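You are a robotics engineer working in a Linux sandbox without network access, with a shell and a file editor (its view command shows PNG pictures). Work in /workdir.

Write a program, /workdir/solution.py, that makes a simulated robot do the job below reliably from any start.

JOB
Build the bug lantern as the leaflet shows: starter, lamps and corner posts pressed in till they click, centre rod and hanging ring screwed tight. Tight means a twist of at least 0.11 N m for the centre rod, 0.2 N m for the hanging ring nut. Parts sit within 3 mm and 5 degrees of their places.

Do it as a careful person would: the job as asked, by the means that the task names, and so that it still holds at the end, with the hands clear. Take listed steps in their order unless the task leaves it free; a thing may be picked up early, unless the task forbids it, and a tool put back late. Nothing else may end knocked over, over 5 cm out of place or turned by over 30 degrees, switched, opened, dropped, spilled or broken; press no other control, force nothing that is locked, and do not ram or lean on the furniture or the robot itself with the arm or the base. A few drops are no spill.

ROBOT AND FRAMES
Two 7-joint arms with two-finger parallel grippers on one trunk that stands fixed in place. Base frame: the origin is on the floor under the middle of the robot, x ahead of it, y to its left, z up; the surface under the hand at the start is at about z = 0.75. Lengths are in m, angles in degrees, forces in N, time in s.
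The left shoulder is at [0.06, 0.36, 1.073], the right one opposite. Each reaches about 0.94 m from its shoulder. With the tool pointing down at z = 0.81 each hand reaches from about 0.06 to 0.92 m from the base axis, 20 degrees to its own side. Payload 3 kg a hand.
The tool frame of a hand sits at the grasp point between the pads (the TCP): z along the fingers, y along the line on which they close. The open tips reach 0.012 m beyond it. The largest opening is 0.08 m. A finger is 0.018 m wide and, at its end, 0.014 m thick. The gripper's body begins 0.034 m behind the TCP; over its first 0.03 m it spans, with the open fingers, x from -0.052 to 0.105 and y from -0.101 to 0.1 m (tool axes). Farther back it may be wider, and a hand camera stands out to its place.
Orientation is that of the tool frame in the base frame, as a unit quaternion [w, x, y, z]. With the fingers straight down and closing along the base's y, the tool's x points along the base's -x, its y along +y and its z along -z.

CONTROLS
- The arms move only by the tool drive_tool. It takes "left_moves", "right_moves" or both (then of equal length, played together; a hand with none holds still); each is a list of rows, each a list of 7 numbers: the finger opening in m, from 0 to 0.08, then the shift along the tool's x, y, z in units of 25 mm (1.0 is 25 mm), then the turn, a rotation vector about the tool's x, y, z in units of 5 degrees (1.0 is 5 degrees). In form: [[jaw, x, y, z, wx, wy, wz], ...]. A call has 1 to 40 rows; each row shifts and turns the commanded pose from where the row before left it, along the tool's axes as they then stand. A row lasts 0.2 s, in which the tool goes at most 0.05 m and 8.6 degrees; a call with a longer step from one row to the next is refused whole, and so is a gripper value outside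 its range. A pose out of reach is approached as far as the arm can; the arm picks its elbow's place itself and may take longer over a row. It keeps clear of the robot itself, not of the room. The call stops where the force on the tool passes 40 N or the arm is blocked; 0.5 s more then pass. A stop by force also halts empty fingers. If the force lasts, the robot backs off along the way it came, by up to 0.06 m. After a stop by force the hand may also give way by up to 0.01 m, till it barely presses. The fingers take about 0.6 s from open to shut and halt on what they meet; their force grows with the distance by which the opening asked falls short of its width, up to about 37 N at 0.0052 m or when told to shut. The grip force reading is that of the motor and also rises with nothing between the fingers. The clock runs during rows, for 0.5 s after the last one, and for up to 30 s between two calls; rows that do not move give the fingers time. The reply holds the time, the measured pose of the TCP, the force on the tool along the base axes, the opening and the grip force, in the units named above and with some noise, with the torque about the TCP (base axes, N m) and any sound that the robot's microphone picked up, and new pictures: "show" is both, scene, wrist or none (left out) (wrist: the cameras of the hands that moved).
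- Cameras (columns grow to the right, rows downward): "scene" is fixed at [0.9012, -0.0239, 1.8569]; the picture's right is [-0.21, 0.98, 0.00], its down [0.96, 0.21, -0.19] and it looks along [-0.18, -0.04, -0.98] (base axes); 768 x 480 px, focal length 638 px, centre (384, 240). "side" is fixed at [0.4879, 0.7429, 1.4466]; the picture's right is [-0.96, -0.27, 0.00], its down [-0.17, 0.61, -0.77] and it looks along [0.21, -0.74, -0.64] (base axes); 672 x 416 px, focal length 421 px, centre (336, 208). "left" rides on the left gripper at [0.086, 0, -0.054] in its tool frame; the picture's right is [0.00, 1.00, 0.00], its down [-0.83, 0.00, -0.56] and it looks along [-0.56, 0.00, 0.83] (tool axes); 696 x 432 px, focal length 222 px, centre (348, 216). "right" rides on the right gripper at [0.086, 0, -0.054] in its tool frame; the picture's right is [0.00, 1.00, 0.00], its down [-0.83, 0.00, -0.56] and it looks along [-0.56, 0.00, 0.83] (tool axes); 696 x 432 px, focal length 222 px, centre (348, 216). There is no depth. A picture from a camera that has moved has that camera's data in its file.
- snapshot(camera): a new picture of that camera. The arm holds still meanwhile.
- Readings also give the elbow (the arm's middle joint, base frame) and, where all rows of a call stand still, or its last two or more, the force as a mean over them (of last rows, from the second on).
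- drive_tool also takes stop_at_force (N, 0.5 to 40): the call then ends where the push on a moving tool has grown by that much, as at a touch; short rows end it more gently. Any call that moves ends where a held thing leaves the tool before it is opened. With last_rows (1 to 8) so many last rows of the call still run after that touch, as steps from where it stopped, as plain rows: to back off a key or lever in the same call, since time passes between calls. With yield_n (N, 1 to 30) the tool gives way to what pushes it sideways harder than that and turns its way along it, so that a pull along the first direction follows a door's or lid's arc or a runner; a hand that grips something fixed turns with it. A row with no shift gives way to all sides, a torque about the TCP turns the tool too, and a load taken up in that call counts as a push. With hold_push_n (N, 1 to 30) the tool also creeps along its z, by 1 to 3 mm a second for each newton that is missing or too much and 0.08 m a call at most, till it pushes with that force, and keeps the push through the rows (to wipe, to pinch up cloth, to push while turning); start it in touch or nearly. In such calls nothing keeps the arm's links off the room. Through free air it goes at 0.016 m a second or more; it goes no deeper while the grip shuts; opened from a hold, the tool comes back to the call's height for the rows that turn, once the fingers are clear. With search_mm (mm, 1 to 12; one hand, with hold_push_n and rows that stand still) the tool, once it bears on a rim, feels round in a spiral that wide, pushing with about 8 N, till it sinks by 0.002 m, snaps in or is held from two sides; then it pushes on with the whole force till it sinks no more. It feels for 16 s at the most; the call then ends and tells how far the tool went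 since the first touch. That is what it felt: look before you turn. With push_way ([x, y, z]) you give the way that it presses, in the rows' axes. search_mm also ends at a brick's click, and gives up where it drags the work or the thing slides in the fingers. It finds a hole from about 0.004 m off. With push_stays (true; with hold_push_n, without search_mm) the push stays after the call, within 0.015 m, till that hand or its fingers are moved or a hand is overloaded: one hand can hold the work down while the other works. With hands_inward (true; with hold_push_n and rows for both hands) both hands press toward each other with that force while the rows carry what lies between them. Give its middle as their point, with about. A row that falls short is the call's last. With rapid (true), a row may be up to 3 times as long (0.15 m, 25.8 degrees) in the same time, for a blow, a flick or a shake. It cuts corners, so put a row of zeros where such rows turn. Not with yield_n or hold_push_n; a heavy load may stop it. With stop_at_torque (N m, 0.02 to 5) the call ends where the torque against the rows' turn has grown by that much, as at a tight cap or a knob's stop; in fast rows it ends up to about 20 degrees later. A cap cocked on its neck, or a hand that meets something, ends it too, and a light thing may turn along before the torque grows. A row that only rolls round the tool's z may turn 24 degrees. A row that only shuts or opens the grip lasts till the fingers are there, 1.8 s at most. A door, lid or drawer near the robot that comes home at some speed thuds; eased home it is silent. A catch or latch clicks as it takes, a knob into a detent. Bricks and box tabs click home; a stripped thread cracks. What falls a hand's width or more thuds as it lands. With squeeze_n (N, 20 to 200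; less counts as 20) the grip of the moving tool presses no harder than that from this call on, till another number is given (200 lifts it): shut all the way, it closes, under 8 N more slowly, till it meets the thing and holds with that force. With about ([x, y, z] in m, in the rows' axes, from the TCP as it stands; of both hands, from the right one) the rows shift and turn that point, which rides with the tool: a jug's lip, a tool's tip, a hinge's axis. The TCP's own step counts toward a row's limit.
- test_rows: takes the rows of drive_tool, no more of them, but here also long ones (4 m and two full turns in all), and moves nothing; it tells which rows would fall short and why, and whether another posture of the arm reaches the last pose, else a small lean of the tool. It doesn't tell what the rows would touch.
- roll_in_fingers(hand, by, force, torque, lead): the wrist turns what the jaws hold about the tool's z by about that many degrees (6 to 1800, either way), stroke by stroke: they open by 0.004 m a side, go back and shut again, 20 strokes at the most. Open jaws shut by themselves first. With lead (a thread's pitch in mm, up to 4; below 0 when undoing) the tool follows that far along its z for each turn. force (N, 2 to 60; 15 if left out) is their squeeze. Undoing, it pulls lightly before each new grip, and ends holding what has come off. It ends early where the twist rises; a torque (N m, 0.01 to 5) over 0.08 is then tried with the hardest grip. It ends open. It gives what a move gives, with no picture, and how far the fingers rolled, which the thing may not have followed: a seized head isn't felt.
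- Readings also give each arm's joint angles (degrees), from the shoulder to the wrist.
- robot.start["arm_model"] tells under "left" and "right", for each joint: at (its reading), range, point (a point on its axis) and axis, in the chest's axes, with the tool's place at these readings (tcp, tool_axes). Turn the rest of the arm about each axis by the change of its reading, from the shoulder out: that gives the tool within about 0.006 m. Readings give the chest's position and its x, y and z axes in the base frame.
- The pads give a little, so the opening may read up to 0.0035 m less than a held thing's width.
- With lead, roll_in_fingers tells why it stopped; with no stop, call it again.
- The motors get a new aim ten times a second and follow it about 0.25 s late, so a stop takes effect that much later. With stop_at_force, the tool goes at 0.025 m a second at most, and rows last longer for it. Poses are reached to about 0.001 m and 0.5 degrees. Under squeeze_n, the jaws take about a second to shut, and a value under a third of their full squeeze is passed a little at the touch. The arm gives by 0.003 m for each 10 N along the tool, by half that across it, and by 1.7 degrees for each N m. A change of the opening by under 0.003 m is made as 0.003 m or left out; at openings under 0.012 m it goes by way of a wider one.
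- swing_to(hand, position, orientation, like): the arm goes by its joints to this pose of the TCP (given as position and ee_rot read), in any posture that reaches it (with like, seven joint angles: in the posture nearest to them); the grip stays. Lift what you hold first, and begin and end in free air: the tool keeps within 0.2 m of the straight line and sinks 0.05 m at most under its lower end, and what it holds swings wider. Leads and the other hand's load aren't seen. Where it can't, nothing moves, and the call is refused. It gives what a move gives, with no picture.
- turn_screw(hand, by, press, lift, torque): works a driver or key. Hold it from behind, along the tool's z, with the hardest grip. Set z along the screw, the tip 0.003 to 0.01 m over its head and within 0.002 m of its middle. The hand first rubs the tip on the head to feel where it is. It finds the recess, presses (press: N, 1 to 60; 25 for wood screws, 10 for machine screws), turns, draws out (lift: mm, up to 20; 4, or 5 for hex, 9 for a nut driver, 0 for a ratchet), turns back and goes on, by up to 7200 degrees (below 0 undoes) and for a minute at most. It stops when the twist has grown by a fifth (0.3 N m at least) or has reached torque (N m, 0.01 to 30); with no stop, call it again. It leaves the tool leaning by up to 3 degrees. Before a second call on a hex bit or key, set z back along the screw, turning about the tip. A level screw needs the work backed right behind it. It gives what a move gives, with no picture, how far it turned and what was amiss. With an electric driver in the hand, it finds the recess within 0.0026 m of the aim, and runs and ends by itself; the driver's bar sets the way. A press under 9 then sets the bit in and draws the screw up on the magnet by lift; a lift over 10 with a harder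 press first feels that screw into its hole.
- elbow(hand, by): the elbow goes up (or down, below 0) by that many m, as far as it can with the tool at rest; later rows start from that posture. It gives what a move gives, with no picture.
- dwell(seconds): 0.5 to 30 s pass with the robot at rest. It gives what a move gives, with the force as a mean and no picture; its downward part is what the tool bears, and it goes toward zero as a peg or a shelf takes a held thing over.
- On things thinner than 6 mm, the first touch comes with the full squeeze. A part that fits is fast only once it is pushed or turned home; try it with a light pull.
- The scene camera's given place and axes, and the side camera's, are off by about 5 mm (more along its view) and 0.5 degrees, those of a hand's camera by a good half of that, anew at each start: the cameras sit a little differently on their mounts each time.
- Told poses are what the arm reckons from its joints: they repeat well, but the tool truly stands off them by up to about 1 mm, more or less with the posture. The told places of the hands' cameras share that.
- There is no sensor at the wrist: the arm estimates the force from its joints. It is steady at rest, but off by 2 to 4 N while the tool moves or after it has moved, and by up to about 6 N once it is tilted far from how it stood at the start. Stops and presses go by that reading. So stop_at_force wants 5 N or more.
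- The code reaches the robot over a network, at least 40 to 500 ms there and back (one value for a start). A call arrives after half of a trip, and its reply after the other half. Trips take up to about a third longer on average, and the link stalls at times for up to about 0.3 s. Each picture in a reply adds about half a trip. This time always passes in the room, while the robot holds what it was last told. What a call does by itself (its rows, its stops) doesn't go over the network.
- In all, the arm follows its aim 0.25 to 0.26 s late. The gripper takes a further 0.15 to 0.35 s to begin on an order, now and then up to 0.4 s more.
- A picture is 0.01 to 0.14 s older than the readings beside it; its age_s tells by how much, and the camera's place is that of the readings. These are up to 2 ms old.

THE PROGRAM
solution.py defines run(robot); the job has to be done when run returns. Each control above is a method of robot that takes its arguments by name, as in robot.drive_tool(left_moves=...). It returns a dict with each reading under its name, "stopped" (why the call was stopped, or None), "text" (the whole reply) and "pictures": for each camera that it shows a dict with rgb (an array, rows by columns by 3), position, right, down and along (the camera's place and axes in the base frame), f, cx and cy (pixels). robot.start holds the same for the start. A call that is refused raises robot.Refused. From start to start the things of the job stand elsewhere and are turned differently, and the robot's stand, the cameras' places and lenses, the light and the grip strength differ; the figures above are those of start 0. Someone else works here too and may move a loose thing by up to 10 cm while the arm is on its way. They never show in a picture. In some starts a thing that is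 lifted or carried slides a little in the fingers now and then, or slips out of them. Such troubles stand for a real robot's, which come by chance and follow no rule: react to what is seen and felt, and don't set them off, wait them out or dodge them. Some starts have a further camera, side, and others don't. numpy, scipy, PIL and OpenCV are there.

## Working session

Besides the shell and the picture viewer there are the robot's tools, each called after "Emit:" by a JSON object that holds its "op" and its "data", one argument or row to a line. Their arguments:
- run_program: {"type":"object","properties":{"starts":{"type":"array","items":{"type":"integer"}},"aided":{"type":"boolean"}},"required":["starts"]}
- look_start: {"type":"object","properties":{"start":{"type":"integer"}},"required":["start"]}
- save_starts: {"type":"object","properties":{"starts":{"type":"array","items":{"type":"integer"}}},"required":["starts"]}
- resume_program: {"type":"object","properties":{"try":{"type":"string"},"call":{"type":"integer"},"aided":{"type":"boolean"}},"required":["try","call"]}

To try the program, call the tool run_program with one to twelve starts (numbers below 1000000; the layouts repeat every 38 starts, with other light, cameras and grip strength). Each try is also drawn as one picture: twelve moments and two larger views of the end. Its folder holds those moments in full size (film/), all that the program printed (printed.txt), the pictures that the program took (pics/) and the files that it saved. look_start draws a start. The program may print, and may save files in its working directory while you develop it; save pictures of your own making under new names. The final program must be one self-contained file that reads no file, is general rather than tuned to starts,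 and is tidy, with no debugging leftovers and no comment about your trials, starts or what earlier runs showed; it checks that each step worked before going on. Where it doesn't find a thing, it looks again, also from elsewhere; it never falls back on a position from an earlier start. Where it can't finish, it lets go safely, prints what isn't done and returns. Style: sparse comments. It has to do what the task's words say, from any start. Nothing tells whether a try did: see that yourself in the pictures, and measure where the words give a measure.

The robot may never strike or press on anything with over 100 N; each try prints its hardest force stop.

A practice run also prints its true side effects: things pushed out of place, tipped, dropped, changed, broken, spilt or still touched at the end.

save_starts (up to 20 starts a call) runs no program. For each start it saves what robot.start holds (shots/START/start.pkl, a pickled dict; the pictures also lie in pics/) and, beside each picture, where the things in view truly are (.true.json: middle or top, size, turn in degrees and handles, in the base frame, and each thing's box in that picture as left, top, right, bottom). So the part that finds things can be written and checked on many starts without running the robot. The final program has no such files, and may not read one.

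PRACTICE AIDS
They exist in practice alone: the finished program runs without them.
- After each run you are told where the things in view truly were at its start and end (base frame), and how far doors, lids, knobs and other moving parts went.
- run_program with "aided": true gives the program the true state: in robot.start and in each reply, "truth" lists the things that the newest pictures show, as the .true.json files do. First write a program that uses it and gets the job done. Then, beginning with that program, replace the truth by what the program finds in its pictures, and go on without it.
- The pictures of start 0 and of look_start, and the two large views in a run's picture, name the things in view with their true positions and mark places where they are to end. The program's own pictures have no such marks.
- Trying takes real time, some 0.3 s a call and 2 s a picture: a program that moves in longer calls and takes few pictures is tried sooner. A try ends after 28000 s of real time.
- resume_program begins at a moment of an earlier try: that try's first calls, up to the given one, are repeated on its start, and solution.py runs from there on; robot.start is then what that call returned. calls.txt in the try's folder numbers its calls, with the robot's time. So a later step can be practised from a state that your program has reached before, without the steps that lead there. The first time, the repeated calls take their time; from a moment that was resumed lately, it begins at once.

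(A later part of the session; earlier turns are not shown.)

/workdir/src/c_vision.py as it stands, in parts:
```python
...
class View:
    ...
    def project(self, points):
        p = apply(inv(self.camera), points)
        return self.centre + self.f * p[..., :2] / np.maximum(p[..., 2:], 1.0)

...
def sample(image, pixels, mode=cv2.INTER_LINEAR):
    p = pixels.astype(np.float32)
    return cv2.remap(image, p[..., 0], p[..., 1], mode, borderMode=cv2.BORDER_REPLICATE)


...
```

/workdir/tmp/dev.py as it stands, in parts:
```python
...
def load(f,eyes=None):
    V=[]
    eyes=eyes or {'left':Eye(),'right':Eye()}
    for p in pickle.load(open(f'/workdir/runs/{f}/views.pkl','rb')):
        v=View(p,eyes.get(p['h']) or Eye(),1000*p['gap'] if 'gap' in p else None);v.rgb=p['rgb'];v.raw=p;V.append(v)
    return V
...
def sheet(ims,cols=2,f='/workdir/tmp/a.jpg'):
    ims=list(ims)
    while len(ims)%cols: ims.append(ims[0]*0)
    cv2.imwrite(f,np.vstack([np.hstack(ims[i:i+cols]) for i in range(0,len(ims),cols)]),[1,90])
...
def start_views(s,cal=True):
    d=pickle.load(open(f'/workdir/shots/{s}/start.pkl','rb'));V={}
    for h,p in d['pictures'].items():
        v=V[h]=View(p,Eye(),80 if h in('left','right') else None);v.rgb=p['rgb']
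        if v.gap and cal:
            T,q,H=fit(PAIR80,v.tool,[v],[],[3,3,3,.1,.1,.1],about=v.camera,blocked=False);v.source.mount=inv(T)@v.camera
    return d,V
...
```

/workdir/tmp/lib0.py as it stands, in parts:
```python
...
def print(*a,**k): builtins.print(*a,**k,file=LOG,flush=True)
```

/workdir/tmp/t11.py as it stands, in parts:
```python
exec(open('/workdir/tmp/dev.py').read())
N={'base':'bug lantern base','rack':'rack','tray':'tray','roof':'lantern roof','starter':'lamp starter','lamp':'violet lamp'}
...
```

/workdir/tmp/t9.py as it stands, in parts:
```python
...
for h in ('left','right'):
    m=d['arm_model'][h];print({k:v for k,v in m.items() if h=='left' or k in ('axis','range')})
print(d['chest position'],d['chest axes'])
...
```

View /workdir/start0/pics/000_scene.png

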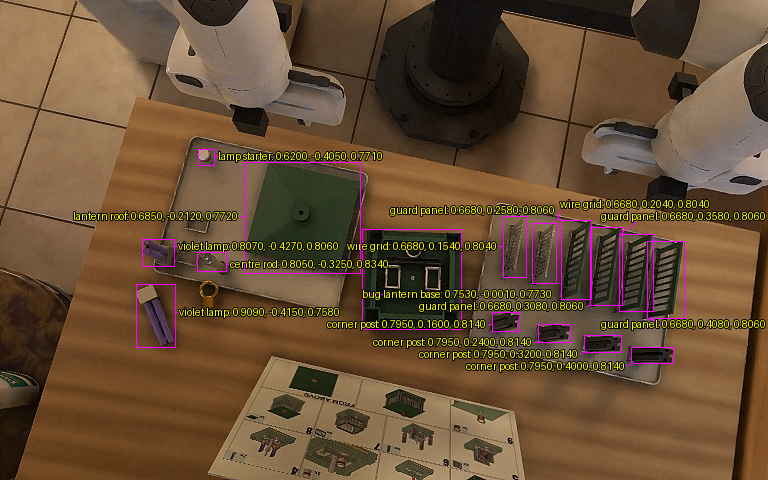

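View /workdir/start0/pics/000_right.png

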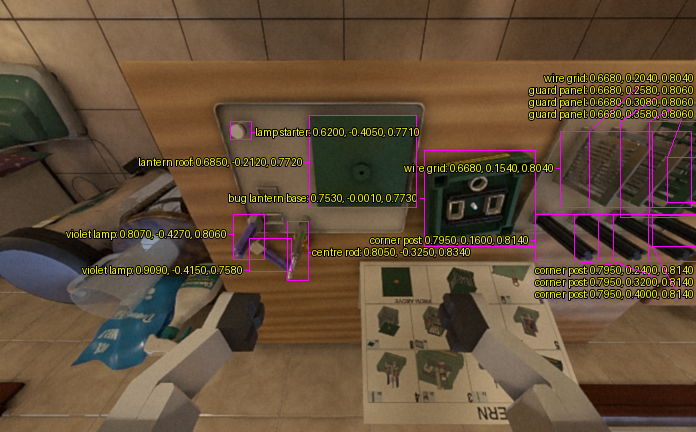

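```bash
cd /workdir; python3 tmp/truth.py | cut -c1-260; cat tmp/truth.py; ls shots/3 shots/3/pics; cat shots/3/pics/*scene.true.json | head -c 1500
```

```text
0 B 0.753,-0.001/-80 G 0.668,0.154/0 R 0.685,-0.212/0 S 0.620,-0.405,0.771/0/0 rod 0.805,-0.325/0 L 0.909,-0.415,0.758/38/92 0.807,-0.427,0.806/-85/0
1 B 0.716,0.095/-92 G 0.668,0.254/0 R 0.657,-0.124/90 S 0.610,-0.302,0.771/0/0 rod 0.795,-0.223/0 L 0.890,-0.207,0.758/97/92 0.756,-0.387,0.758/-175/92
2 B 0.732,0.065/-91 G 0.668,0.204/0 R 0.678,-0.172/0 S 0.612,-0.365,0.771/0/0 rod 0.797,-0.286/0 L 0.902,-0.394,0.758/48/92 0.916,-0.192,0.758/70/92
3 B 0.693,0.056/-91 G 0.668,0.204/0 R 0.685,-0.162/0 S 0.620,-0.355,0.771/0/0 rod 0.805,-0.275/0 L 0.874,-0.203,0.758/-99/92 0.879,-0.329,0.758/-112/92
4 B 0.756,-0.008/-92 G 0.718,0.154/0 R 0.735,-0.212/0 S 0.670,-0.405,0.771/0/0 rod 0.855,-0.325/0 L 0.796,-0.487,0.758/175/92 0.952,-0.419,0.758/-78/92
5 B 0.736,0.157/-83 G 0.668,0.304/0 R 0.685,-0.062/0 S 0.620,-0.255,0.771/0/0 rod 0.805,-0.175/0 L 0.895,-0.124,0.758/-97/92 0.878,-0.185,0.802/-117/0
6 B 0.688,0.095/-96 G 0.668,0.254/0 R 0.685,-0.112/0 S 0.620,-0.305,0.771/0/0 rod 0.805,-0.225/0 L 0.878,-0.263,0.802/-175/0 0.911,-0.175,0.758/80/92
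7 B 0.760,0.048/-102 G 0.668,0.204/0 R 0.737,-0.153/-178 S 0.620,-0.355,0.771/0/0 rod 0.805,-0.275/0 L 0.862,-0.363,0.758/79/92 0.905,-0.259,0.758/113/92
8 B 0.767,0.042/-86 G 0.668,0.204/0 R 0.713,-0.167/-8 S 0.613,-0.360,0.771/-1/0 rod 0.800,-0.284/-1 L 0.733,-0.348,0.806/-1/0 0.899,-0.250,0.758/-121/92
9 B 0.716,0.057/-93 G 0.668,0.204/0 R 0.674,-0.169/175 S 0.620,-0.355,0.771/0/0 rod 0.805,-0.275/0 L 0.893,-0.302,0.758/65/92 0.864,-0.191,0.758/-80/92
10 B 0.706,0.001/-85 G 0.668,0.154/0 R 0.681,-0.210/-2 S 0.609,-0.401,0.771/-2/0 rod 0.797,-0.327/-2 L 0.861,-0.261,0.758/105/92 0.900,-0.383,0.758/122/92
11 B 0.717,0.051/-92 G 0.668,0.204/0 R 0.685,-0.162/0 S 0.620,-0.355,0.771/0/0 rod 0.805,-0.275/0 L 0.740,-0.340,0.806/0/0 0.901,-0.213,0.758/71/92
12 B 0.721,0.101/-91 G 0.668,0.254/0 R 0.685,-0.112/0 S 0.620,-0.305,0.771/0/0 rod 0.805,-0.225/0 L 0.900,-0.156,0.758/156/92 0.886,-0.295,0.758/-111/92
13 B 0.756,-0.013/-93 G 0.718,0.154/0 R 0.731,-0.217/1 S 0.669,-0.411,0.771/1/0 rod 0.853,-0.328/1 L 0.900,-0.455,0.758/-105/92 0.913,-0.297,0.758/-103/92
14 B 0.710,0.099/-172 G 0.668,0.254/0 R 0.685,-0.112/0 S 0.620,-0.305,0.771/0/0 rod 0.805,-0.225/0 L 0.904,-0.235,0.758/-103/92 0.866,-0.345,0.758/-144/92
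15 B 0.711,0.098/-89 G 0.668,0.254/0 R 0.677,-0.101/0 S 0.612,-0.294,0.771/0/0 rod 0.797,-0.214/0 L 0.905,-0.283,0.758/-116/92 0.746,-0.365,0.758/-179/92
16 B 0.732,0.097/-89 G 0.668,0.254/0 R 0.685,-0.112/0 S 0.620,-0.305,0.771/0/0 rod 0.805,-0.225/0 L 0.740,-0.290,0.806/0/0 0.900,-0.207,0.758/-115/92
17 B 0.763,0.093/-94 G 0.668,0.254/0 R 0.685,-0.112/0 S 0.620,-0.305,0.771/0/0 rod 0.805,-0.225/0 L 0.909,-0.237,0.758/108/92 0.870,-0.384,0.758/162/92
18 B 0.736,0.055/-95 G 0.668,0.204/0 R 0.677,-0.158/2 S 0.618,-0.353,0.771/2/0 rod 0.800,-0.267/2 L 0.902,-0.355,0.758/-166/92 0.904,-0.227,0.758/-86/92
19 B 0.728,-0.011/-90 G 0.668,0.154/0 R 0.673,-0.221/1 S 0.613,-0.416,0.771/1/0 rod 0.796,-0.331/1 L 0.732,-0.398,0.806/1/0 0.882,-0.251,0.758/72/92
20 B 0.740,0.107/-94 G 0.689,0.253/2 R 0.673,-0.125/3 S 0.617,-0.321,0.771/3/0 rod 0.798,-0.233/3 L 0.904,-0.326,0.758/42/92 0.903,-0.154,0.758/-150/92
21 B 0.754,0.047/97 G 0.679,0.203/-1 R 0.685,-0.162/0 S 0.620,-0.355,0.771/0/0 rod 0.805,-0.275/0 L 0.908,-0.396,0.758/-106/92 0.874,-0.182,0.758/92/92
22 B 0.727,-0.010/85 G 0.718,0.154/0 R 0.729,-0.218/0 S 0.666,-0.411,0.771/0/0 rod 0.850,-0.330/0 L 0.815,-0.388,0.806/101/0 0.926,-0.458,0.758/29/92
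23 B 0.734,-0.048/-86 G 0.668,0.104/0 R 0.685,-0.262/0 S 0.620,-0.455,0.771/0/0 rod 0.805,-0.375/0 L 0.915,-0.297,0.758/81/92 0.901,-0.409,0.758/-159/92
24 B 0.689,0.053/-85 G 0.668,0.204/0 R 0.685,-0.162/0 S 0.620,-0.355,0.771/0/0 rod 0.805,-0.275/0 L 0.756,-0.415,0.758/-177/92 0.915,-0.233,0.758/-72/92
25 B 0.712,0.099/-92 G 0.668,0.254/0 R 0.667,-0.119/4 S 0.616,-0.316,0.771/4/0 rod 0.795,-0.223/4 L 0.913,-0.193,0.758/-30/92 0.776,-0.363,0.758/3/92
26 B 0.732,0.011/177 G 0.668,0.154/0 R 0.678,-0.213/1 S 0.616,-0.407,0.771/1/0 rod 0.799,-0.325/1 L 0.916,-0.439,0.758/-80/92 0.795,-0.390,0.806/1/0
27 B 0.693,-0.004/-81 G 0.668,0.154/0 R 0.685,-0.212/0 S 0.620,-0.405,0.771/0/0 rod 0.805,-0.325/0 L 0.874,-0.292,0.802/94/0 0.909,-0.395,0.758/102/92
28 B 0.729,0.000/-168 G 0.718,0.154/0 R 0.732,-0.225/0 S 0.669,-0.418,0.771/0/0 rod 0.853,-0.337/0 L 0.925,-0.290,0.758/87/92 0.957,-0.405,0.802/54/0
29 B 0.818,0.100/-89 G 0.718,0.254/0 R 0.724,-0.102/1 S 0.662,-0.296,0.771/1/0 rod 0.846,-0.213/1 L 0.834,-0.382,0.758/0/92 0.946,-0.350,0.758/-93/92
30 B 0.771,0.097/-91 G 0.668,0.254/0 R 0.677,-0.112/5 S 0.628,-0.310,0.771/5/0 rod 0.806,-0.215/5 L 0.895,-0.343,0.758/31/92 0.890,-0.168,0.758/83/92
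31 B 0.717,0.058/100 G 0.668,0.204/0 R 0.685,-0.162/0 S 0.620,-0.355,0.771/0/0 rod 0.805,-0.275/0 L 0.895,-0.197,0.758/-134/92 0.797,-0.381,0.806/-82/0
32 B 0.702,0.044/-97 G 0.668,0.204/0 R 0.675,-0.171/2 S 0.617,-0.367,0.771/2/0 rod 0.799,-0.280/2 L 0.912,-0.300,0.758/81/92 0.767,-0.344,0.806/-37/0
33 B 0.723,0.055/-89 G 0.668,0.204/0 R 0.686,-0.153/1 S 0.625,-0.347,0.771/1/0 rod 0.808,-0.263/1 L 0.745,-0.330,0.806/1/0 0.917,-0.367,0.758/16/92
34 B 0.763,0.049/-94 G 0.668,0.204/0 R 0.685,-0.162/0 S 0.620,-0.355,0.771/0/0 rod 0.805,-0.275/0 L 0.904,-0.226,0.758/71/92 0.865,-0.375,0.758/86/92
35 B 0.686,0.046/-175 G 0.668,0.204/0 R 0.685,-0.162/0 S 0.620,-0.355,0.771/0/0 rod 0.805,-0.275/0 L 0.709,-0.441,0.758/174/92 0.898,-0.245,0.758/-106/92
36 B 0.718,0.006/-83 G 0.668,0.154/0 R 0.685,-0.212/0 S 0.620,-0.405,0.771/0/0 rod 0.805,-0.325/0 L 0.728,-0.423,0.806/82/0 0.802,-0.426,0.806/-1/0
37 B 0.713,0.050/79 G 0.668,0.204/0 R 0.685,-0.162/0 S 0.620,-0.355,0.771/0/0 rod 0.805,-0.275/0 L 0.786,-0.380,0.806/99/0 0.897,-0.326,0.758/-134/92
38 B 0.753,-0.001/-80 G 0.668,0.154/0 R 0.685,-0.212/0 S 0.620,-0.405,0.771/0/0 rod 0.805,-0.325/0 L 0.909,-0.415,0.758/38/92 0.807,-0.427,0.806/-85/0
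39 B 0.716,0.094/-92 G 0.668,0.254/0 R 0.657,-0.124/90 S 0.610,-0.303,0.771/0/0 rod 0.795,-0.223/0 L 0.890,-0.207,0.758/97/92 0.755,-0.387,0.758/-175/92
import json,glob,pickle
def truth(s):
    T={};seen=[]
    for f in sorted(glob.glob(f'/workdir/shots/{s}/pics/*.true.json')):
        for t in json.load(open(f))['things']:
            k=(t['name'],tuple(t['centre']))
            if k not in seen:
                seen.append(k);T.setdefault(t['name'],[]).append(t)
    return T
if __name__=='__main__':
  for s in range(40):
    T=truth(s)
    f=lambda t:'%.3f,%.3f,%.3f/%d/%d'%(*t['centre'],t['yaw'],t['tilt'])
    g=lambda t:'%.3f,%.3f/%d'%(*t['centre'][:2],t['yaw'])
    print(s,'B',g(T['bug lantern base'][0]),'G',g(min(T['wire grid'],key=lambda t:t['centre'][1])),'R',g(T['lantern roof'][0]),'S',f(T['lamp starter'][0]),'rod',g(T['centre rod'][0]),'L',*[f(t) for t in T['violet lamp']])
shots/3:
pics
start.pkl

shots/3/pics:
000_left.json
000_left.png
000_left.true.json
000_right.json
000_right.png
000_right.true.json
000_scene.json
000_scene.png
000_scene.true.json
000_side.json
000_side.png
000_side.true.json
{"time_s": 0.0, "things": [{"name": "bug lantern base", "centre": [0.693, 0.056, 0.773], "size": [0.164, 0.164, 0.046], "yaw": -91.0, "tilt": 0, "foot_top_z": [0.75, 0.796], "box": [333, 218, 417, 302]}, {"name": "guard panel", "centre": [0.668, 0.458, 0.806], "size": [0.12, 0.003, 0.104], "yaw": 0.0, "tilt": 0, "foot_top_z": [0.754, 0.858], "box": [175, 215, 197, 268]}, {"name": "guard panel", "centre": [0.668, 0.408, 0.806], "size": [0.12, 0.003, 0.104], "yaw": 0.0, "tilt": 0, "foot_top_z": [0.754, 0.858], "box": [198, 217, 220, 278]}, {"name": "guard panel", "centre": [0.668, 0.358, 0.806], "size": [0.12, 0.003, 0.104], "yaw": 0.0, "tilt": 0, "foot_top_z": [0.754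, 0.858], "box": [222, 219, 242, 285]}, {"name": "guard panel", "centre": [0.668, 0.308, 0.806], "size": [0.12, 0.003, 0.104], "yaw": 0.0, "tilt": 0, "foot_top_z": [0.754, 0.858], "box": [247, 222, 265, 287]}, {"name": "wire grid", "centre": [0.668, 0.254, 0.804], "size": [0.09, 0.003, 0.1], "yaw": 0.0, "tilt": 0, "foot_top_z": [0.754, 0.854], "box": [275, 232, 288, 283]}, {"name": "wire grid", "centre": [0.668, 0.204, 0.804], "size": [0.09, 0.003, 0.1], "yaw": 0.0, "tilt": 0, "foot_top_z": [0.754, 0.854], "box": [299, 234, 311, 285]}, {"name": "lantern roof", "centre": [0.685, -0.162, 0.772], "size": [0.168, 0.168, 0.036], "yaw": 0.0, "tilt": 0, "foot_top_z": [0.754, 0.79], "box": [434, 233, 515, 303]}, {"name": "corner post", "centre": [0.795, 0.21, 0.814], "size": [0.02, 0.02, 0.12], "yaw": 0.0, "tilt": 0, "foot
```

```bash
cd /workdir; grep -v "^\[" runs/009_start3/log.txt | cut -c1-250 | tail -32; echo; grep -h "" runs/009_start79/log.txt | cut -c1-200 | sed -n '5,45p'
```

```text
rod
w19 t7.6 r [ 0.8056 -0.2741  1.0009] err [0.6 0.9 0.9] 0.11 F [0.5, -0.5, -0.1] T [0.02, 0.01, -0.1] gap 0.0301 0.0  
w26 t10.1 r [ 0.8055 -0.274   0.9   ] err [0.5 1.  0. ] 0.11 F [0.2, 0.3, 0.8] T [-0.05, 0.03, -0.07] gap 0.0301 0.1  
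w35 t12.7 r [ 0.8063 -0.2739  0.8799] err [ 1.3  1.1 14.9] 0.11 F [0.9, 1.3, 1.3] T [-0.15, 0.03, -0.02] gap 0.0301 0.2 stopped in row 1 (right hand): the force on the tool changed by as much as was asked; the commanded pose now lies on the row's lin
w46 t14.4 r [ 0.8041 -0.2753  0.8832] err [-0.9 -0.3 -0.8] 0.11 F [1.8, 0.6, -0.4] T [0.01, 0.13, -0.09] gap 0.0301 0.1  
w56 t16.3 r [ 0.8041 -0.2753  0.8833] err [-0.9 -0.3 -0.7] 0.00 F [1.6, 0.6, -0.3] T [0.0, 0.1, -0.09] gap 0.0056 44.1  
w67 t17.9 r [ 0.8043 -0.2751  0.9634] err [-0.7 -0.1 -0.6] 0.11 F [0.7, -0.1, -0.8] T [-0.08, 0.01, -0.07] gap 0.0056 43.6  
w83 t20.9 r [0.6912 0.0546 0.939 ] err [-1.6 -0.9 -0.2] 0.11 F [1.0, -0.3, -0.2] T [-0.15, 0.33, -0.11] gap 0.0056 43.9  
w102 t23.9 r [0.6919 0.0553 0.9158] err [-0.9 -0.2 16.6] 0.11 F [-0.1, 0.1, 1.8] T [0.02, 0.14, -0.11] gap 0.0056 44.3 stopped in row 1 (right hand): the force on the tool changed by as much as was asked; the commanded pose now lies on the row's line
z0 0.12919999999999998
w131 t28.9 r [0.6918 0.0552 0.9158] err [-0.1 -0.1  0. ] 0.26 F [1.3, 0.7, 1.0] T [-0.18, 0.17, -0.12] gap 0.0056 43.6 stopped in row 11 (right hand): it sank and bears again, or is held from two sides; the commanded pose is now the measured one {'th
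roll_in_fingers {'by': 360, 'lead': 1.0, 'torque': 0.14, 'force': 20}
w255 t56.7 r [0.693  0.0552 0.9137]  F [0.8, -0.1, -0.6] T [-0.03, -0.06, -0.16] gap 0.0126 0.1  {'fingers rolled': 360.0, 'strokes': 3}
roll_in_fingers {'by': 1080, 'lead': 1.0, 'torque': 0.14, 'force': 20}
w510 t116.6 r [0.6929 0.0555 0.9119]  F [1.0, -0.6, -0.1] T [0.12, 0.08, -0.28] gap 0.0126 0.0  {'fingers rolled': 970.0, 'strokes': 6}
roll_in_fingers {'by': 1080, 'lead': 1.0, 'torque': 0.14, 'force': 20}
w811 t176.9 r [0.6939 0.0535 0.9088]  F [0.1, 0.3, 0.1] T [-0.04, -0.19, -0.18] gap 0.0126 0.0  {'fingers rolled': 900.0, 'strokes': 6}
roll_in_fingers {'by': 1080, 'lead': 1.0, 'torque': 0.14, 'force': 20}
w1082 t246.5 r [0.6926 0.0553 0.9092]  F [1.8, -1.1, 0.1] T [0.24, 0.12, 0.04] gap 0.0126 0.1  {'fingers rolled': 900.0, 'strokes': 6}
w1088 t248.5 r [0.6926 0.0553 0.9091] err [ 0.   0.  -0.1] 0.00 F [2.0, -1.2, 0.0] T [0.24, 0.14, 0.03] gap 0.0056 44.2  
w1094 t249.9 r [0.6926 0.0553 0.9091] err [ 0.   0.  -0.1] 0.24 F [1.8, -2.4, 0.5] T [0.24, 0.2, -0.21] gap 0.0056 43.9  
w1101 t251.3 r [0.6926 0.0551 0.9091] err [ 0.  -0.2 -0.1] 0.20 F [1.8, -1.8, 0.5] T [0.08, 0.1, -0.1] gap 0.0056 44.1  
w1108 t252.7 r [0.6927 0.0553 0.9092] err [0.1 0.  0. ] 0.26 F [0.0, -2.0, 2.1] T [0.12, -0.13, -0.27] gap 0.0054 43.4  
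w1116 t254.3 r [0.6926 0.0553 0.9093] err [0.  0.  0.1] 0.15 F [1.2, -3.2, 0.7] T [0.21, 0.16, 0.01] gap 0.0054 44.3  
w1123 t255.8 r [0.6928 0.0553 0.9097] err [0.2 0.  0.5] 0.22 F [2.2, -2.6, 2.4] T [-0.05, 0.27, 0.03] gap 0.0054 44.2  
w1131 t257.2 r [0.6927 0.0553 0.9097] err [ 0.1  0.  -3.5] 0.20 F [2.9, -3.1, -6.8] T [0.01, 0.27, -0.02] gap 0.0054 44.5  

w50 t12.3 l [0.795  0.211  0.9919] err [ 0.   1.  -0.1] 0.11 F [0.7, -0.5, -0.2] T [0.08, -0.14, -0.03] gap 0.0199 43.0  
w59 t13.7 l [0.7595 0.1189 0.9901] err [ 0.2 -0.1  0.1] 0.22 F [2.0, -0.9, -1.0] T [0.05, -0.19, -0.03] gap 0.0199 42.9  
w67 t15.2 l [0.7597 0.1196 0.9096] err [ 0.4  0.6 -0.4] 0.22 F [1.3, -0.4, -1.1] T [0.24, -0.06, -0.02] gap 0.0199 43.2  
[([0.759, 0.12, 0.862], -1.0, 1), ([0.795, 0.29, 0.814], 0.0, 0), ([0.795, 0.37, 0.814], 0.0, 0), ([0.795, 0.45, 0.814], 0.0, 0)]
w80 t16.6 l [0.7592 0.1198 0.9062] err [-0.1  0.8 -0.8] 0.22 F [1.6, -0.8, -0.8] T [0.19, -0.07, -0.06] gap 0.0199 43.4  
w86 t17.6 l [0.7595 0.1196 0.9034] err [ 0.2  0.6 -0.6] 0.22 F [1.3, -1.2, -0.2] T [0.17, -0.1, -0.07] gap 0.0199 42.9  
w93 t18.6 l [0.7596 0.1197 0.9003] err [ 0.3  0.7 -0.7] 0.22 F [0.7, -1.1, -0.5] T [0.11, -0.1, -0.03] gap 0.0199 42.7  
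w101 t19.6 l [0.7599 0.1199 0.898 ] err [0.6 0.9 0. ] 0.15 F [1.4, 0.3, -0.1] T [0.12, -0.09, 0.0] gap 0.0199 42.6  
w110 t20.6 l [0.7599 0.1197 0.8948] err [ 0.6  0.7 -0.2] 0.15 F [0.5, -0.1, -0.2] T [0.09, -0.09, 0.05] gap 0.0199 43.1  
w117 t21.6 l [0.7599 0.12   0.8935] err [ 0.6  1.  -0.5] 0.22 F [0.7, -0.5, -0.3] T [0.15, -0.09, 0.03] gap 0.0199 43.6  
w126 t22.6 l [0.7598 0.1193 0.8923] err [ 0.5  0.3 -0.7] 0.22 F [1.2, 0.8, -0.7] T [0.19, -0.28, 0.05] gap 0.0199 43.2  
w135 t23.6 l [0.76   0.1194 0.8922] err [0.7 0.4 0.2] 0.15 F [0.5, 0.3, -0.1] T [0.14, -0.21, 0.03] gap 0.0199 43.2  
w143 t24.6 l [0.7599 0.1195 0.8907] err [ 0.6  0.5 -0.3] 0.15 F [0.5, -0.3, -0.3] T [0.17, -0.17, 0.09] gap 0.0199 43.1  
w149 t25.6 l [0.7601 0.1195 0.8893] err [ 0.8  0.5 -0.7] 0.12 F [0.2, -0.6, 0.1] T [0.16, -0.19, 0.1] gap 0.0199 42.7  
w155 t26.6 l [0.7602 0.1195 0.889 ] err [0.9 0.5 0. ] 0.17 F [0.2, -0.7, 1.7] T [0.12, -0.24, 0.07] gap 0.0199 43.1  
w162 t27.6 l [0.7602 0.1195 0.889 ] err [0.9 0.5 1. ] 0.17 F [0.1, -0.8, 2.8] T [0.15, -0.21, 0.07] gap 0.0199 43.0  
w170 t28.6 l [0.7603 0.1194 0.889 ] err [1.  0.4 2. ] 0.17 F [-0.3, -0.6, 4.6] T [0.13, -0.17, 0.08] gap 0.0199 42.9  
w177 t29.6 l [0.7606 0.1193 0.889 ] err [1.3 0.3 3. ] 0.12 F [-0.5, -0.4, 6.1] T [0.16, -0.15, 0.07] gap 0.0199 43.2  
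w185 t30.6 l [0.76   0.1193 0.8889] err [0.7 0.3 3.9] 0.26 F [0.9, 0.0, 6.8] T [0.26, -0.23, 0.1] gap 0.0199 42.8  
w193 t31.6 l [0.7606 0.1192 0.8889] err [1.3 0.2 4.9] 0.04 F [-0.4, 0.0, 8.5] T [0.24, -0.05, 0.07] gap 0.0199 43.1  
w201 t32.7 l [0.7602 0.1192 0.8889] err [-0.4  0.   1. ] 0.26 F [0.4, 0.5, 9.9] T [0.28, -0.13, 0.08] gap 0.0199 42.6  
w210 t33.7 l [0.7607 0.1193 0.8892] err [0.1 0.1 2.3] 0.16 F [-1.5, 0.8, 11.9] T [0.3, -0.01, 0.04] gap 0.0199 43.2  
w218 t34.7 l [0.7604 0.1192 0.8892] err [-0.2  0.   3.3] 0.16 F [-0.6, 0.7, 13.0] T [0.31, -0.08, 0.08] gap 0.0199 43.1  
w225 t35.7 l [0.7607 0.1194 0.8891] err [0.1 0.2 4.2] 0.16 F [-1.8, 0.3, 14.6] T [0.24, 0.03, -0.02] gap 0.0199 43.2  
w232 t36.7 l [0.7605 0.1192 0.8891] err [-0.1  0.   5.2] 0.16 F [-1.4, 0.7, 16.1] T [0.29, 0.01, -0.02] gap 0.0199 42.7  
w240 t37.7 l [0.7609 0.1193 0.8891] err [0.4 0.1 1. ] 0.16 F [-2.4, 0.3, 18.0] T [0.23, 0.14, -0.04] gap 0.0199 43.1  
w249 t38.7 l [0.7609 0.119  0.8891] err [ 0.4 -0.2  2. ] 0.11 F [-2.3, 1.0, 19.5] T [0.34, 0.11, -0.05] gap 0.0199 43.1  
w258 t39.7 l [0.761  0.1188 0.889 ] err [ 0.5 -0.4  2.9] 0.11 F [-2.5, 1.5, 21.3] T [0.36, 0.13, -0.03] gap 0.0199 42.9  
w266 t40.7 l [0.7608 0.119  0.889 ] err [ 0.3 -0.2  3.9] 0.11 F [-1.6, 0.7, 22.4] T [0.33, 0.09, -0.06] gap 0.0199 43.3  
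[([0.761, 0.12, 0.841], -1.0, 0), ([0.795, 0.29, 0.814], 0.0, 0), ([0.795, 0.37, 0.814], 0.0, 0), ([0.795, 0.45, 0.814], 0.0, 0)]
[([0.693, 0.056, 0.773], -91.0, 0)]
w285 t43.1 l [0.7604 0.1191 0.8892] err [-0.1 -0.1  4.1] 0.23 F [0.2, -1.0, 0.0] T [0.2, -0.13, -0.1] gap 0.035 0.1  
w289 t44.3 l [0.7596 0.1195 0.9743] err [ -0.9   0.3 -10.8] 0.32 F [0.5, -0.3, -0.4] T [-0.06, -0.17, -0.12] gap 0.035 0.0  
w293 t45.7 l [0.7953 0.2899 0.9808] err [ 0.3 -0.1  0.8] 0.11 F [-0.5, 0.8, -0.3] T [-0.04, -0.22, -0.09] gap 0.0401 0.1  
w298 t47.3 l [0.7958 0.2903 0.8633] err [0.8 0.3 1.3] 0.28 F [0.8, 0.3, -1.3] T [0.03, -0.17, 0.04] gap 0.0401 0.1  
w309 t49.0 l [0.7958 0.2903 0.8633] err [0.8 0.3 1.3] 0.34 F [0.8, 0.2, -1.3] T [0.04, -0.17, 0.06] gap 0.0199 42.9  
w322 t50.5 l [0.7948 0.2901 0.9932] err [-0.2  0.1  1.2] 0.34 F [-0.4, -0.1, -1.0] T [0.06, -0.48, 0.1] gap 0.0199 43.1  
w335 t52.5 l [0.6292 0.1222 0.99  ] err [-0.1  0.2  0. ] 0.35 F [1.9, -1.1, -0.6] T [0.01, 0.07, -0.07] gap 0.0199 42.5  
w344 t54.1 l [0.6296 0.122  0.9105] err [0.3 0.  0.5] 0.27 F [1.2, -1.5, -1.7] T [0.08, -0.03, -0.06] gap 0.0199 43.1  
[([0.76, 0.12, 0.841], -1.0, 0), ([0.629, 0.122, 0.861], -1.0, 0), ([0.795, 0.37, 0.814], 0.0, 0), ([0.795, 0.45, 0.814], 0.0, 0)]
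w361 t56.2 l [0.6297 0.1224 0.8904] err [ 0.4  0.4 15.4] 0.27 F [0.6, -0.7, 0.7] T [0.03, -0.14, -0.06] gap 0.0199 43.1 stopped in row 1 (left hand): the force on the tool changed by as much as was as
```

```bash
cd /workdir; cat > tmp/t12.py <<'E'
exec(open('/workdir/tmp/dev.py').read())
ims=[]
for s in (0,1,4,5,13,22,23,29,30):
    d,V=start_views(s,False);v=V['scene']
    xs,ys=np.arange(480,1180,2.),np.arange(-750,750,2.)
    P=np.stack(np.broadcast_arrays(xs[:,None],ys,750.),-1)
    im=sample(v.rgb,v.project(P))[:,:,::-1].copy()
    for x in range(500,1200,100): cv2.line(im,(0,(x-480)//2),(12,(x-480)//2),(0,255,255));cv2.putText(im,str(x),(14,(x-480)//2+4),0,.35,(0,255,255))
    for y in range(-700,800,100): cv2.line(im,((y+750)//2,0),((y+750)//2,10),(0,255,255))
    ims.append(cv2.putText(im,str(s),(700,30),0,.8,(0,255,255),2))
sheet(ims[:8],2)
d=pickle.load(open('shots/0/start.pkl','rb'));print(d['arm_model']);print(d.keys())
E
python3 tmp/t12.py
```

```text
{'left': {'at': [8.09, -1.0, 2.31, 119.8, 0.04, 61.17, 10.33], 'range': [[-164.0, 164.0], [-99.0, 99.0], [-164.0, 164.0], [6.0, 174.0], [-164.0, 164.0], [-33.0, 179.0], [-209.0, 119.0]], 'point': [[0.06, 0.36, 0.0], [0.06, 0.36, 0.0], [0.0545, 0.3608, 0.316], [0.1357, 0.3459, 0.3174], [0.5057, 0.2781, 0.2047], [0.5057, 0.2781, 0.2047], [0.5924, 0.2622, 0.0977]], 'axis': [[0.0, 0.0, -1.0], [0.1407, 0.9901, 0.0], [0.0173, -0.0025, -0.9998], [0.1804, 0.9836, 0.0007], [-0.862, 0.1578, 0.4818], [0.1801, 0.9837, 0.0001], [-0.0005, 0.0, 1.0]], 'slides': [False, False, False, False, False, False, False], 'tcp': [0.5924, 0.2622, -0.0023], 'tool_axes': [[-1.0, 0.0008, -0.0005], [0.0008, 1.0, 0.0], [0.0005, 0.0, -1.0]]}, 'right': {'at': [8.13, 4.21, 4.79, 110.3, -0.38, 65.49, 13.07], 'range': [[-164.0, 164.0], [-99.0,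 99.0], [-164.0, 164.0], [6.0, 174.0], [-164.0, 164.0], [-33.0, 179.0], [-209.0, 119.0]], 'point': [[0.06, -0.36, 0.0], [0.06, -0.36, 0.0], [0.083, -0.3567, 0.3151], [0.1632, -0.3383, 0.3091], [0.537, -0.2521, 0.225], [0.537, -0.2521, 0.225], [0.6227, -0.2322, 0.118]], 'axis': [[0.0, 0.0, 1.0], [-0.1414, 0.99, 0.0], [0.0727, 0.0104, 0.9973], [-0.2233, 0.9747, 0.0061], [0.8864, 0.2057, -0.4146], [-0.226, 0.9741, 0.0001], [0.0002, 0.0001, -1.0]], 'slides': [False, False, False, False, False, False, False], 'tcp': [0.6228, -0.2322, 0.018], 'tool_axes': [[-1.0, 0.0001, -0.0002], [0.0001, 1.0, 0.0001], [0.0002, 0.0001, -1.0]]}}
dict_keys(['stopped', 'text', 'time_s', 'left_position', 'left_ee_rot', 'left_wrist_force', 'left_torque', 'left_finger_gap', 'left_grasp_force', 'left_joint angles', 'left_elbow', 'right_position', 'right_ee_rot', 'right_wrist_force', 'right_torque', 'right_finger_gap', 'right_grasp_force', 'right_joint angles', 'right_elbow', 'chest position', 'chest axes', 'pictures', 'arm_model'])
```

View /workdir/tmp/a.jpg

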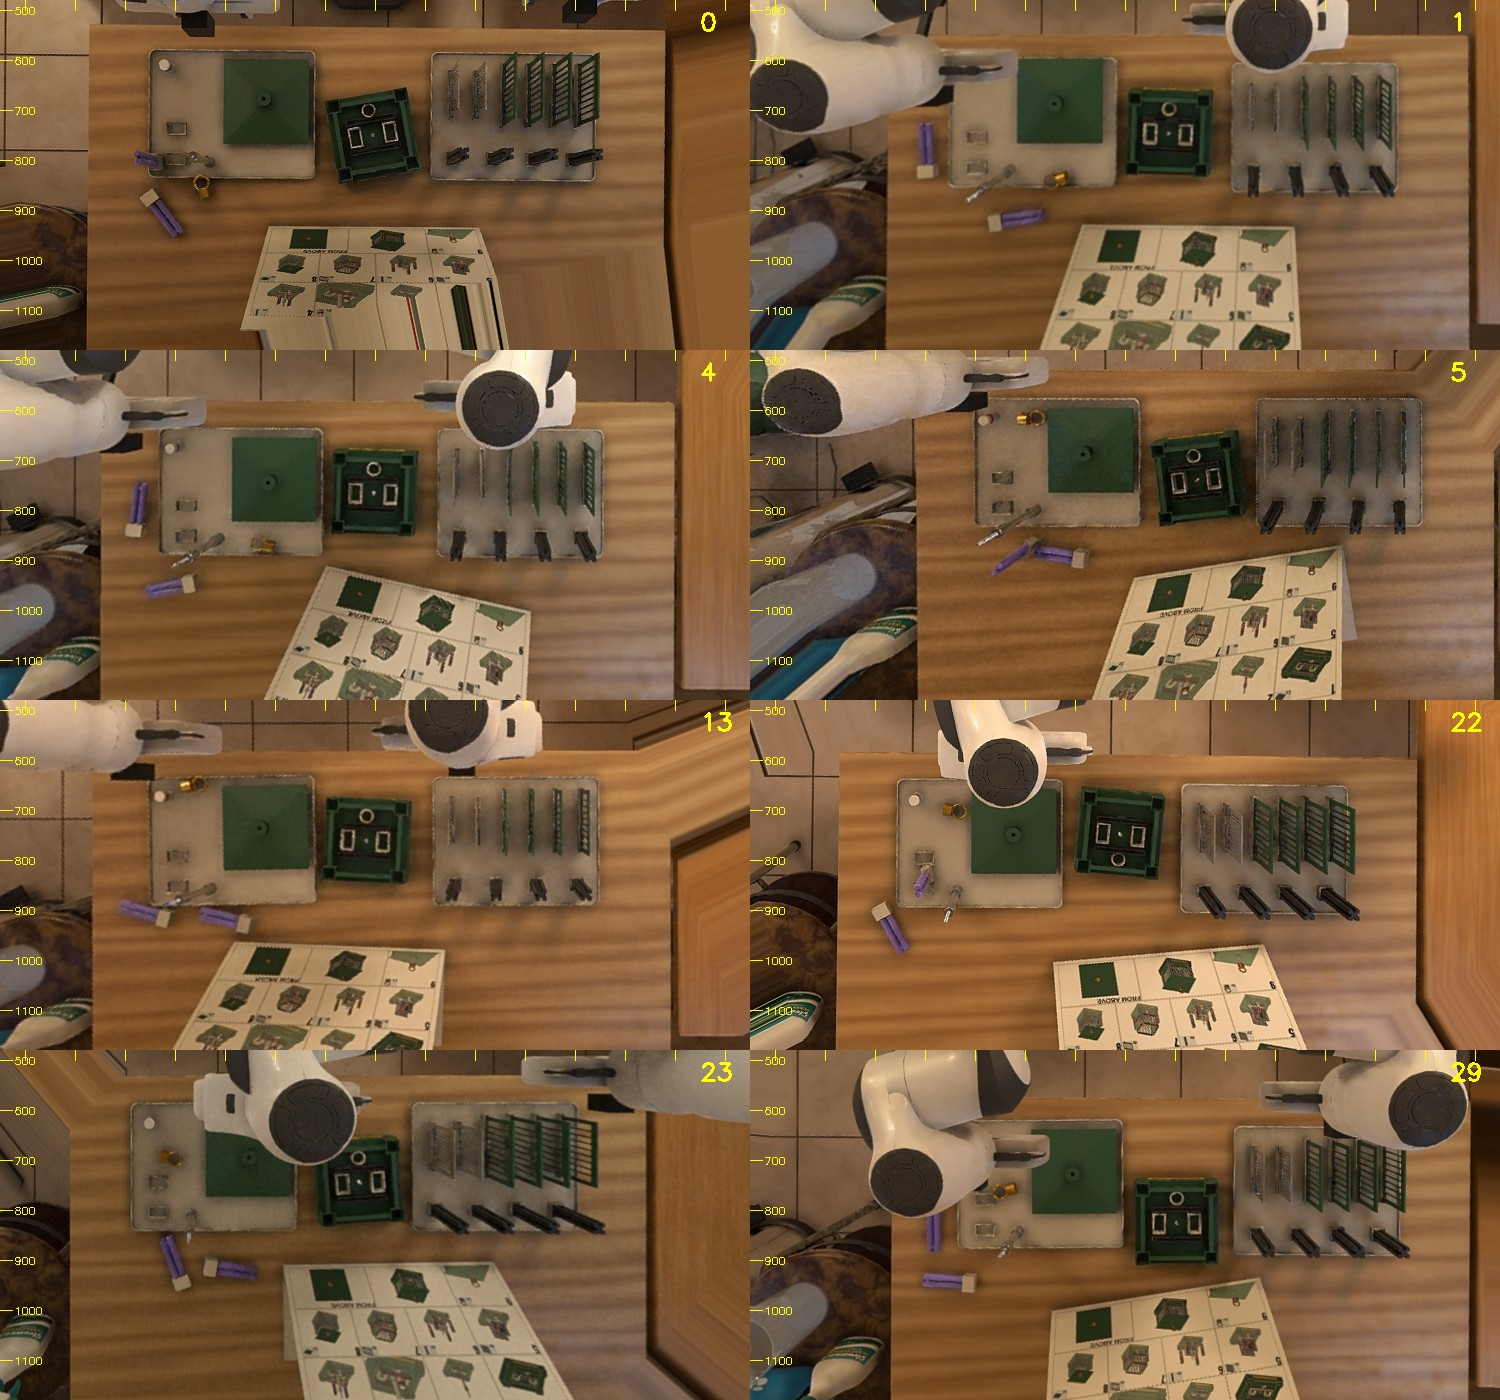

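```bash
cd /workdir; grep -h -o "stopped in row.*" runs/009_*/log.txt | cut -c1-400 | sort | uniq -c | sort -rn | head; grep -h "^\[" runs/009_start3/log.txt | cut -c1-120; tail -30 runs/009_start3/calls.txt | cut -c1-200 | head -12; ls runs/009_start3
```

```text
      2 stopped in row 1 (right hand): the force on the tool changed by as much as was asked; the commanded pose now lies on the row's line, as far along as the tool got {'stops so far': '1, the hardest at 40 N'}
      2 stopped in row 1 (right hand): the force on the tool changed by as much as was asked; the commanded pose now lies on the row's line, as far along as the tool got 
      1 stopped in row 5 (right hand): the force on the tool changed by as much as was asked; the commanded pose now lies on the row's line, as far along as the tool got 
      1 stopped in row 3 (right hand): the held thing left the tool; the commanded pose is now the measured one 
      1 stopped in row 3 (right hand): the force on the tool passed its limit at 40 N (the readings are from after the stop); the commanded pose is now the measured one {'stops so far': '1, the hardest at 40 N'}
      1 stopped in row 3 (left hand): the force on the tool changed by as much as was asked; the commanded pose now lies on the row's line, as far along as the tool got 
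      1 stopped in row 2 (right hand): the force on the tool passed its limit at 40 N (the readings are from after the stop); the commanded pose is now the measured one {'stops so far': '1, the hardest at 40 N'}
      1 stopped in row 11 (right hand): it sank and bears again, or is held from two sides; the commanded pose is now the measured one {'the right tool went since the first touch': [-0.0002, -0.0002, 0.0]}
      1 stopped in row 1 (left hand): the force on the tool changed by as much as was asked; the commanded pose now lies on the row's line, as far along as the tool got 
[([0.692, 0.055, 0.89], 0.0, 0)]
[([0.693, 0.055, 0.866], 1.0, 0)]
[([0.693, 0.055, 0.866], 1.0, 0)]
[([0.693, 0.055, 0.865], 1.0, 0)]
[([0.693, 0.055, 0.773], -92.0, 0)]
[([0.693, 0.055, 0.863], 119.0, 0)]
[([0.693, 0.055, 0.773], -92.0, 0)]
[([0.693, 0.055, 0.86], 19.0, 0)]
[([0.693, 0.055, 0.773], -92.0, 0)]
[([0.693, 0.055, 0.86], 17.0, 0)]
[([0.693, 0.055, 0.773], -92.0, 0)]
[([0.693, 0.055, 0.86], 5.0, 0)]
[([0.693, 0.055, 0.773], -92.0, 0)]
6 12.7 s drive_tool
7 13.0 s snapshot
8 14.4 s drive_tool
9 16.3 s drive_tool
10 16.6 s snapshot
11 17.9 s drive_tool
12 20.9 s drive_tool
13 21.3 s snapshot
14 21.7 s snapshot
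15 23.9 s drive_tool
16 24.2 s snapshot
17 24.6 s snapshot
calls.txt
film
film.png
log.txt
pics
printed.txt
solution.py
views.pkl
```

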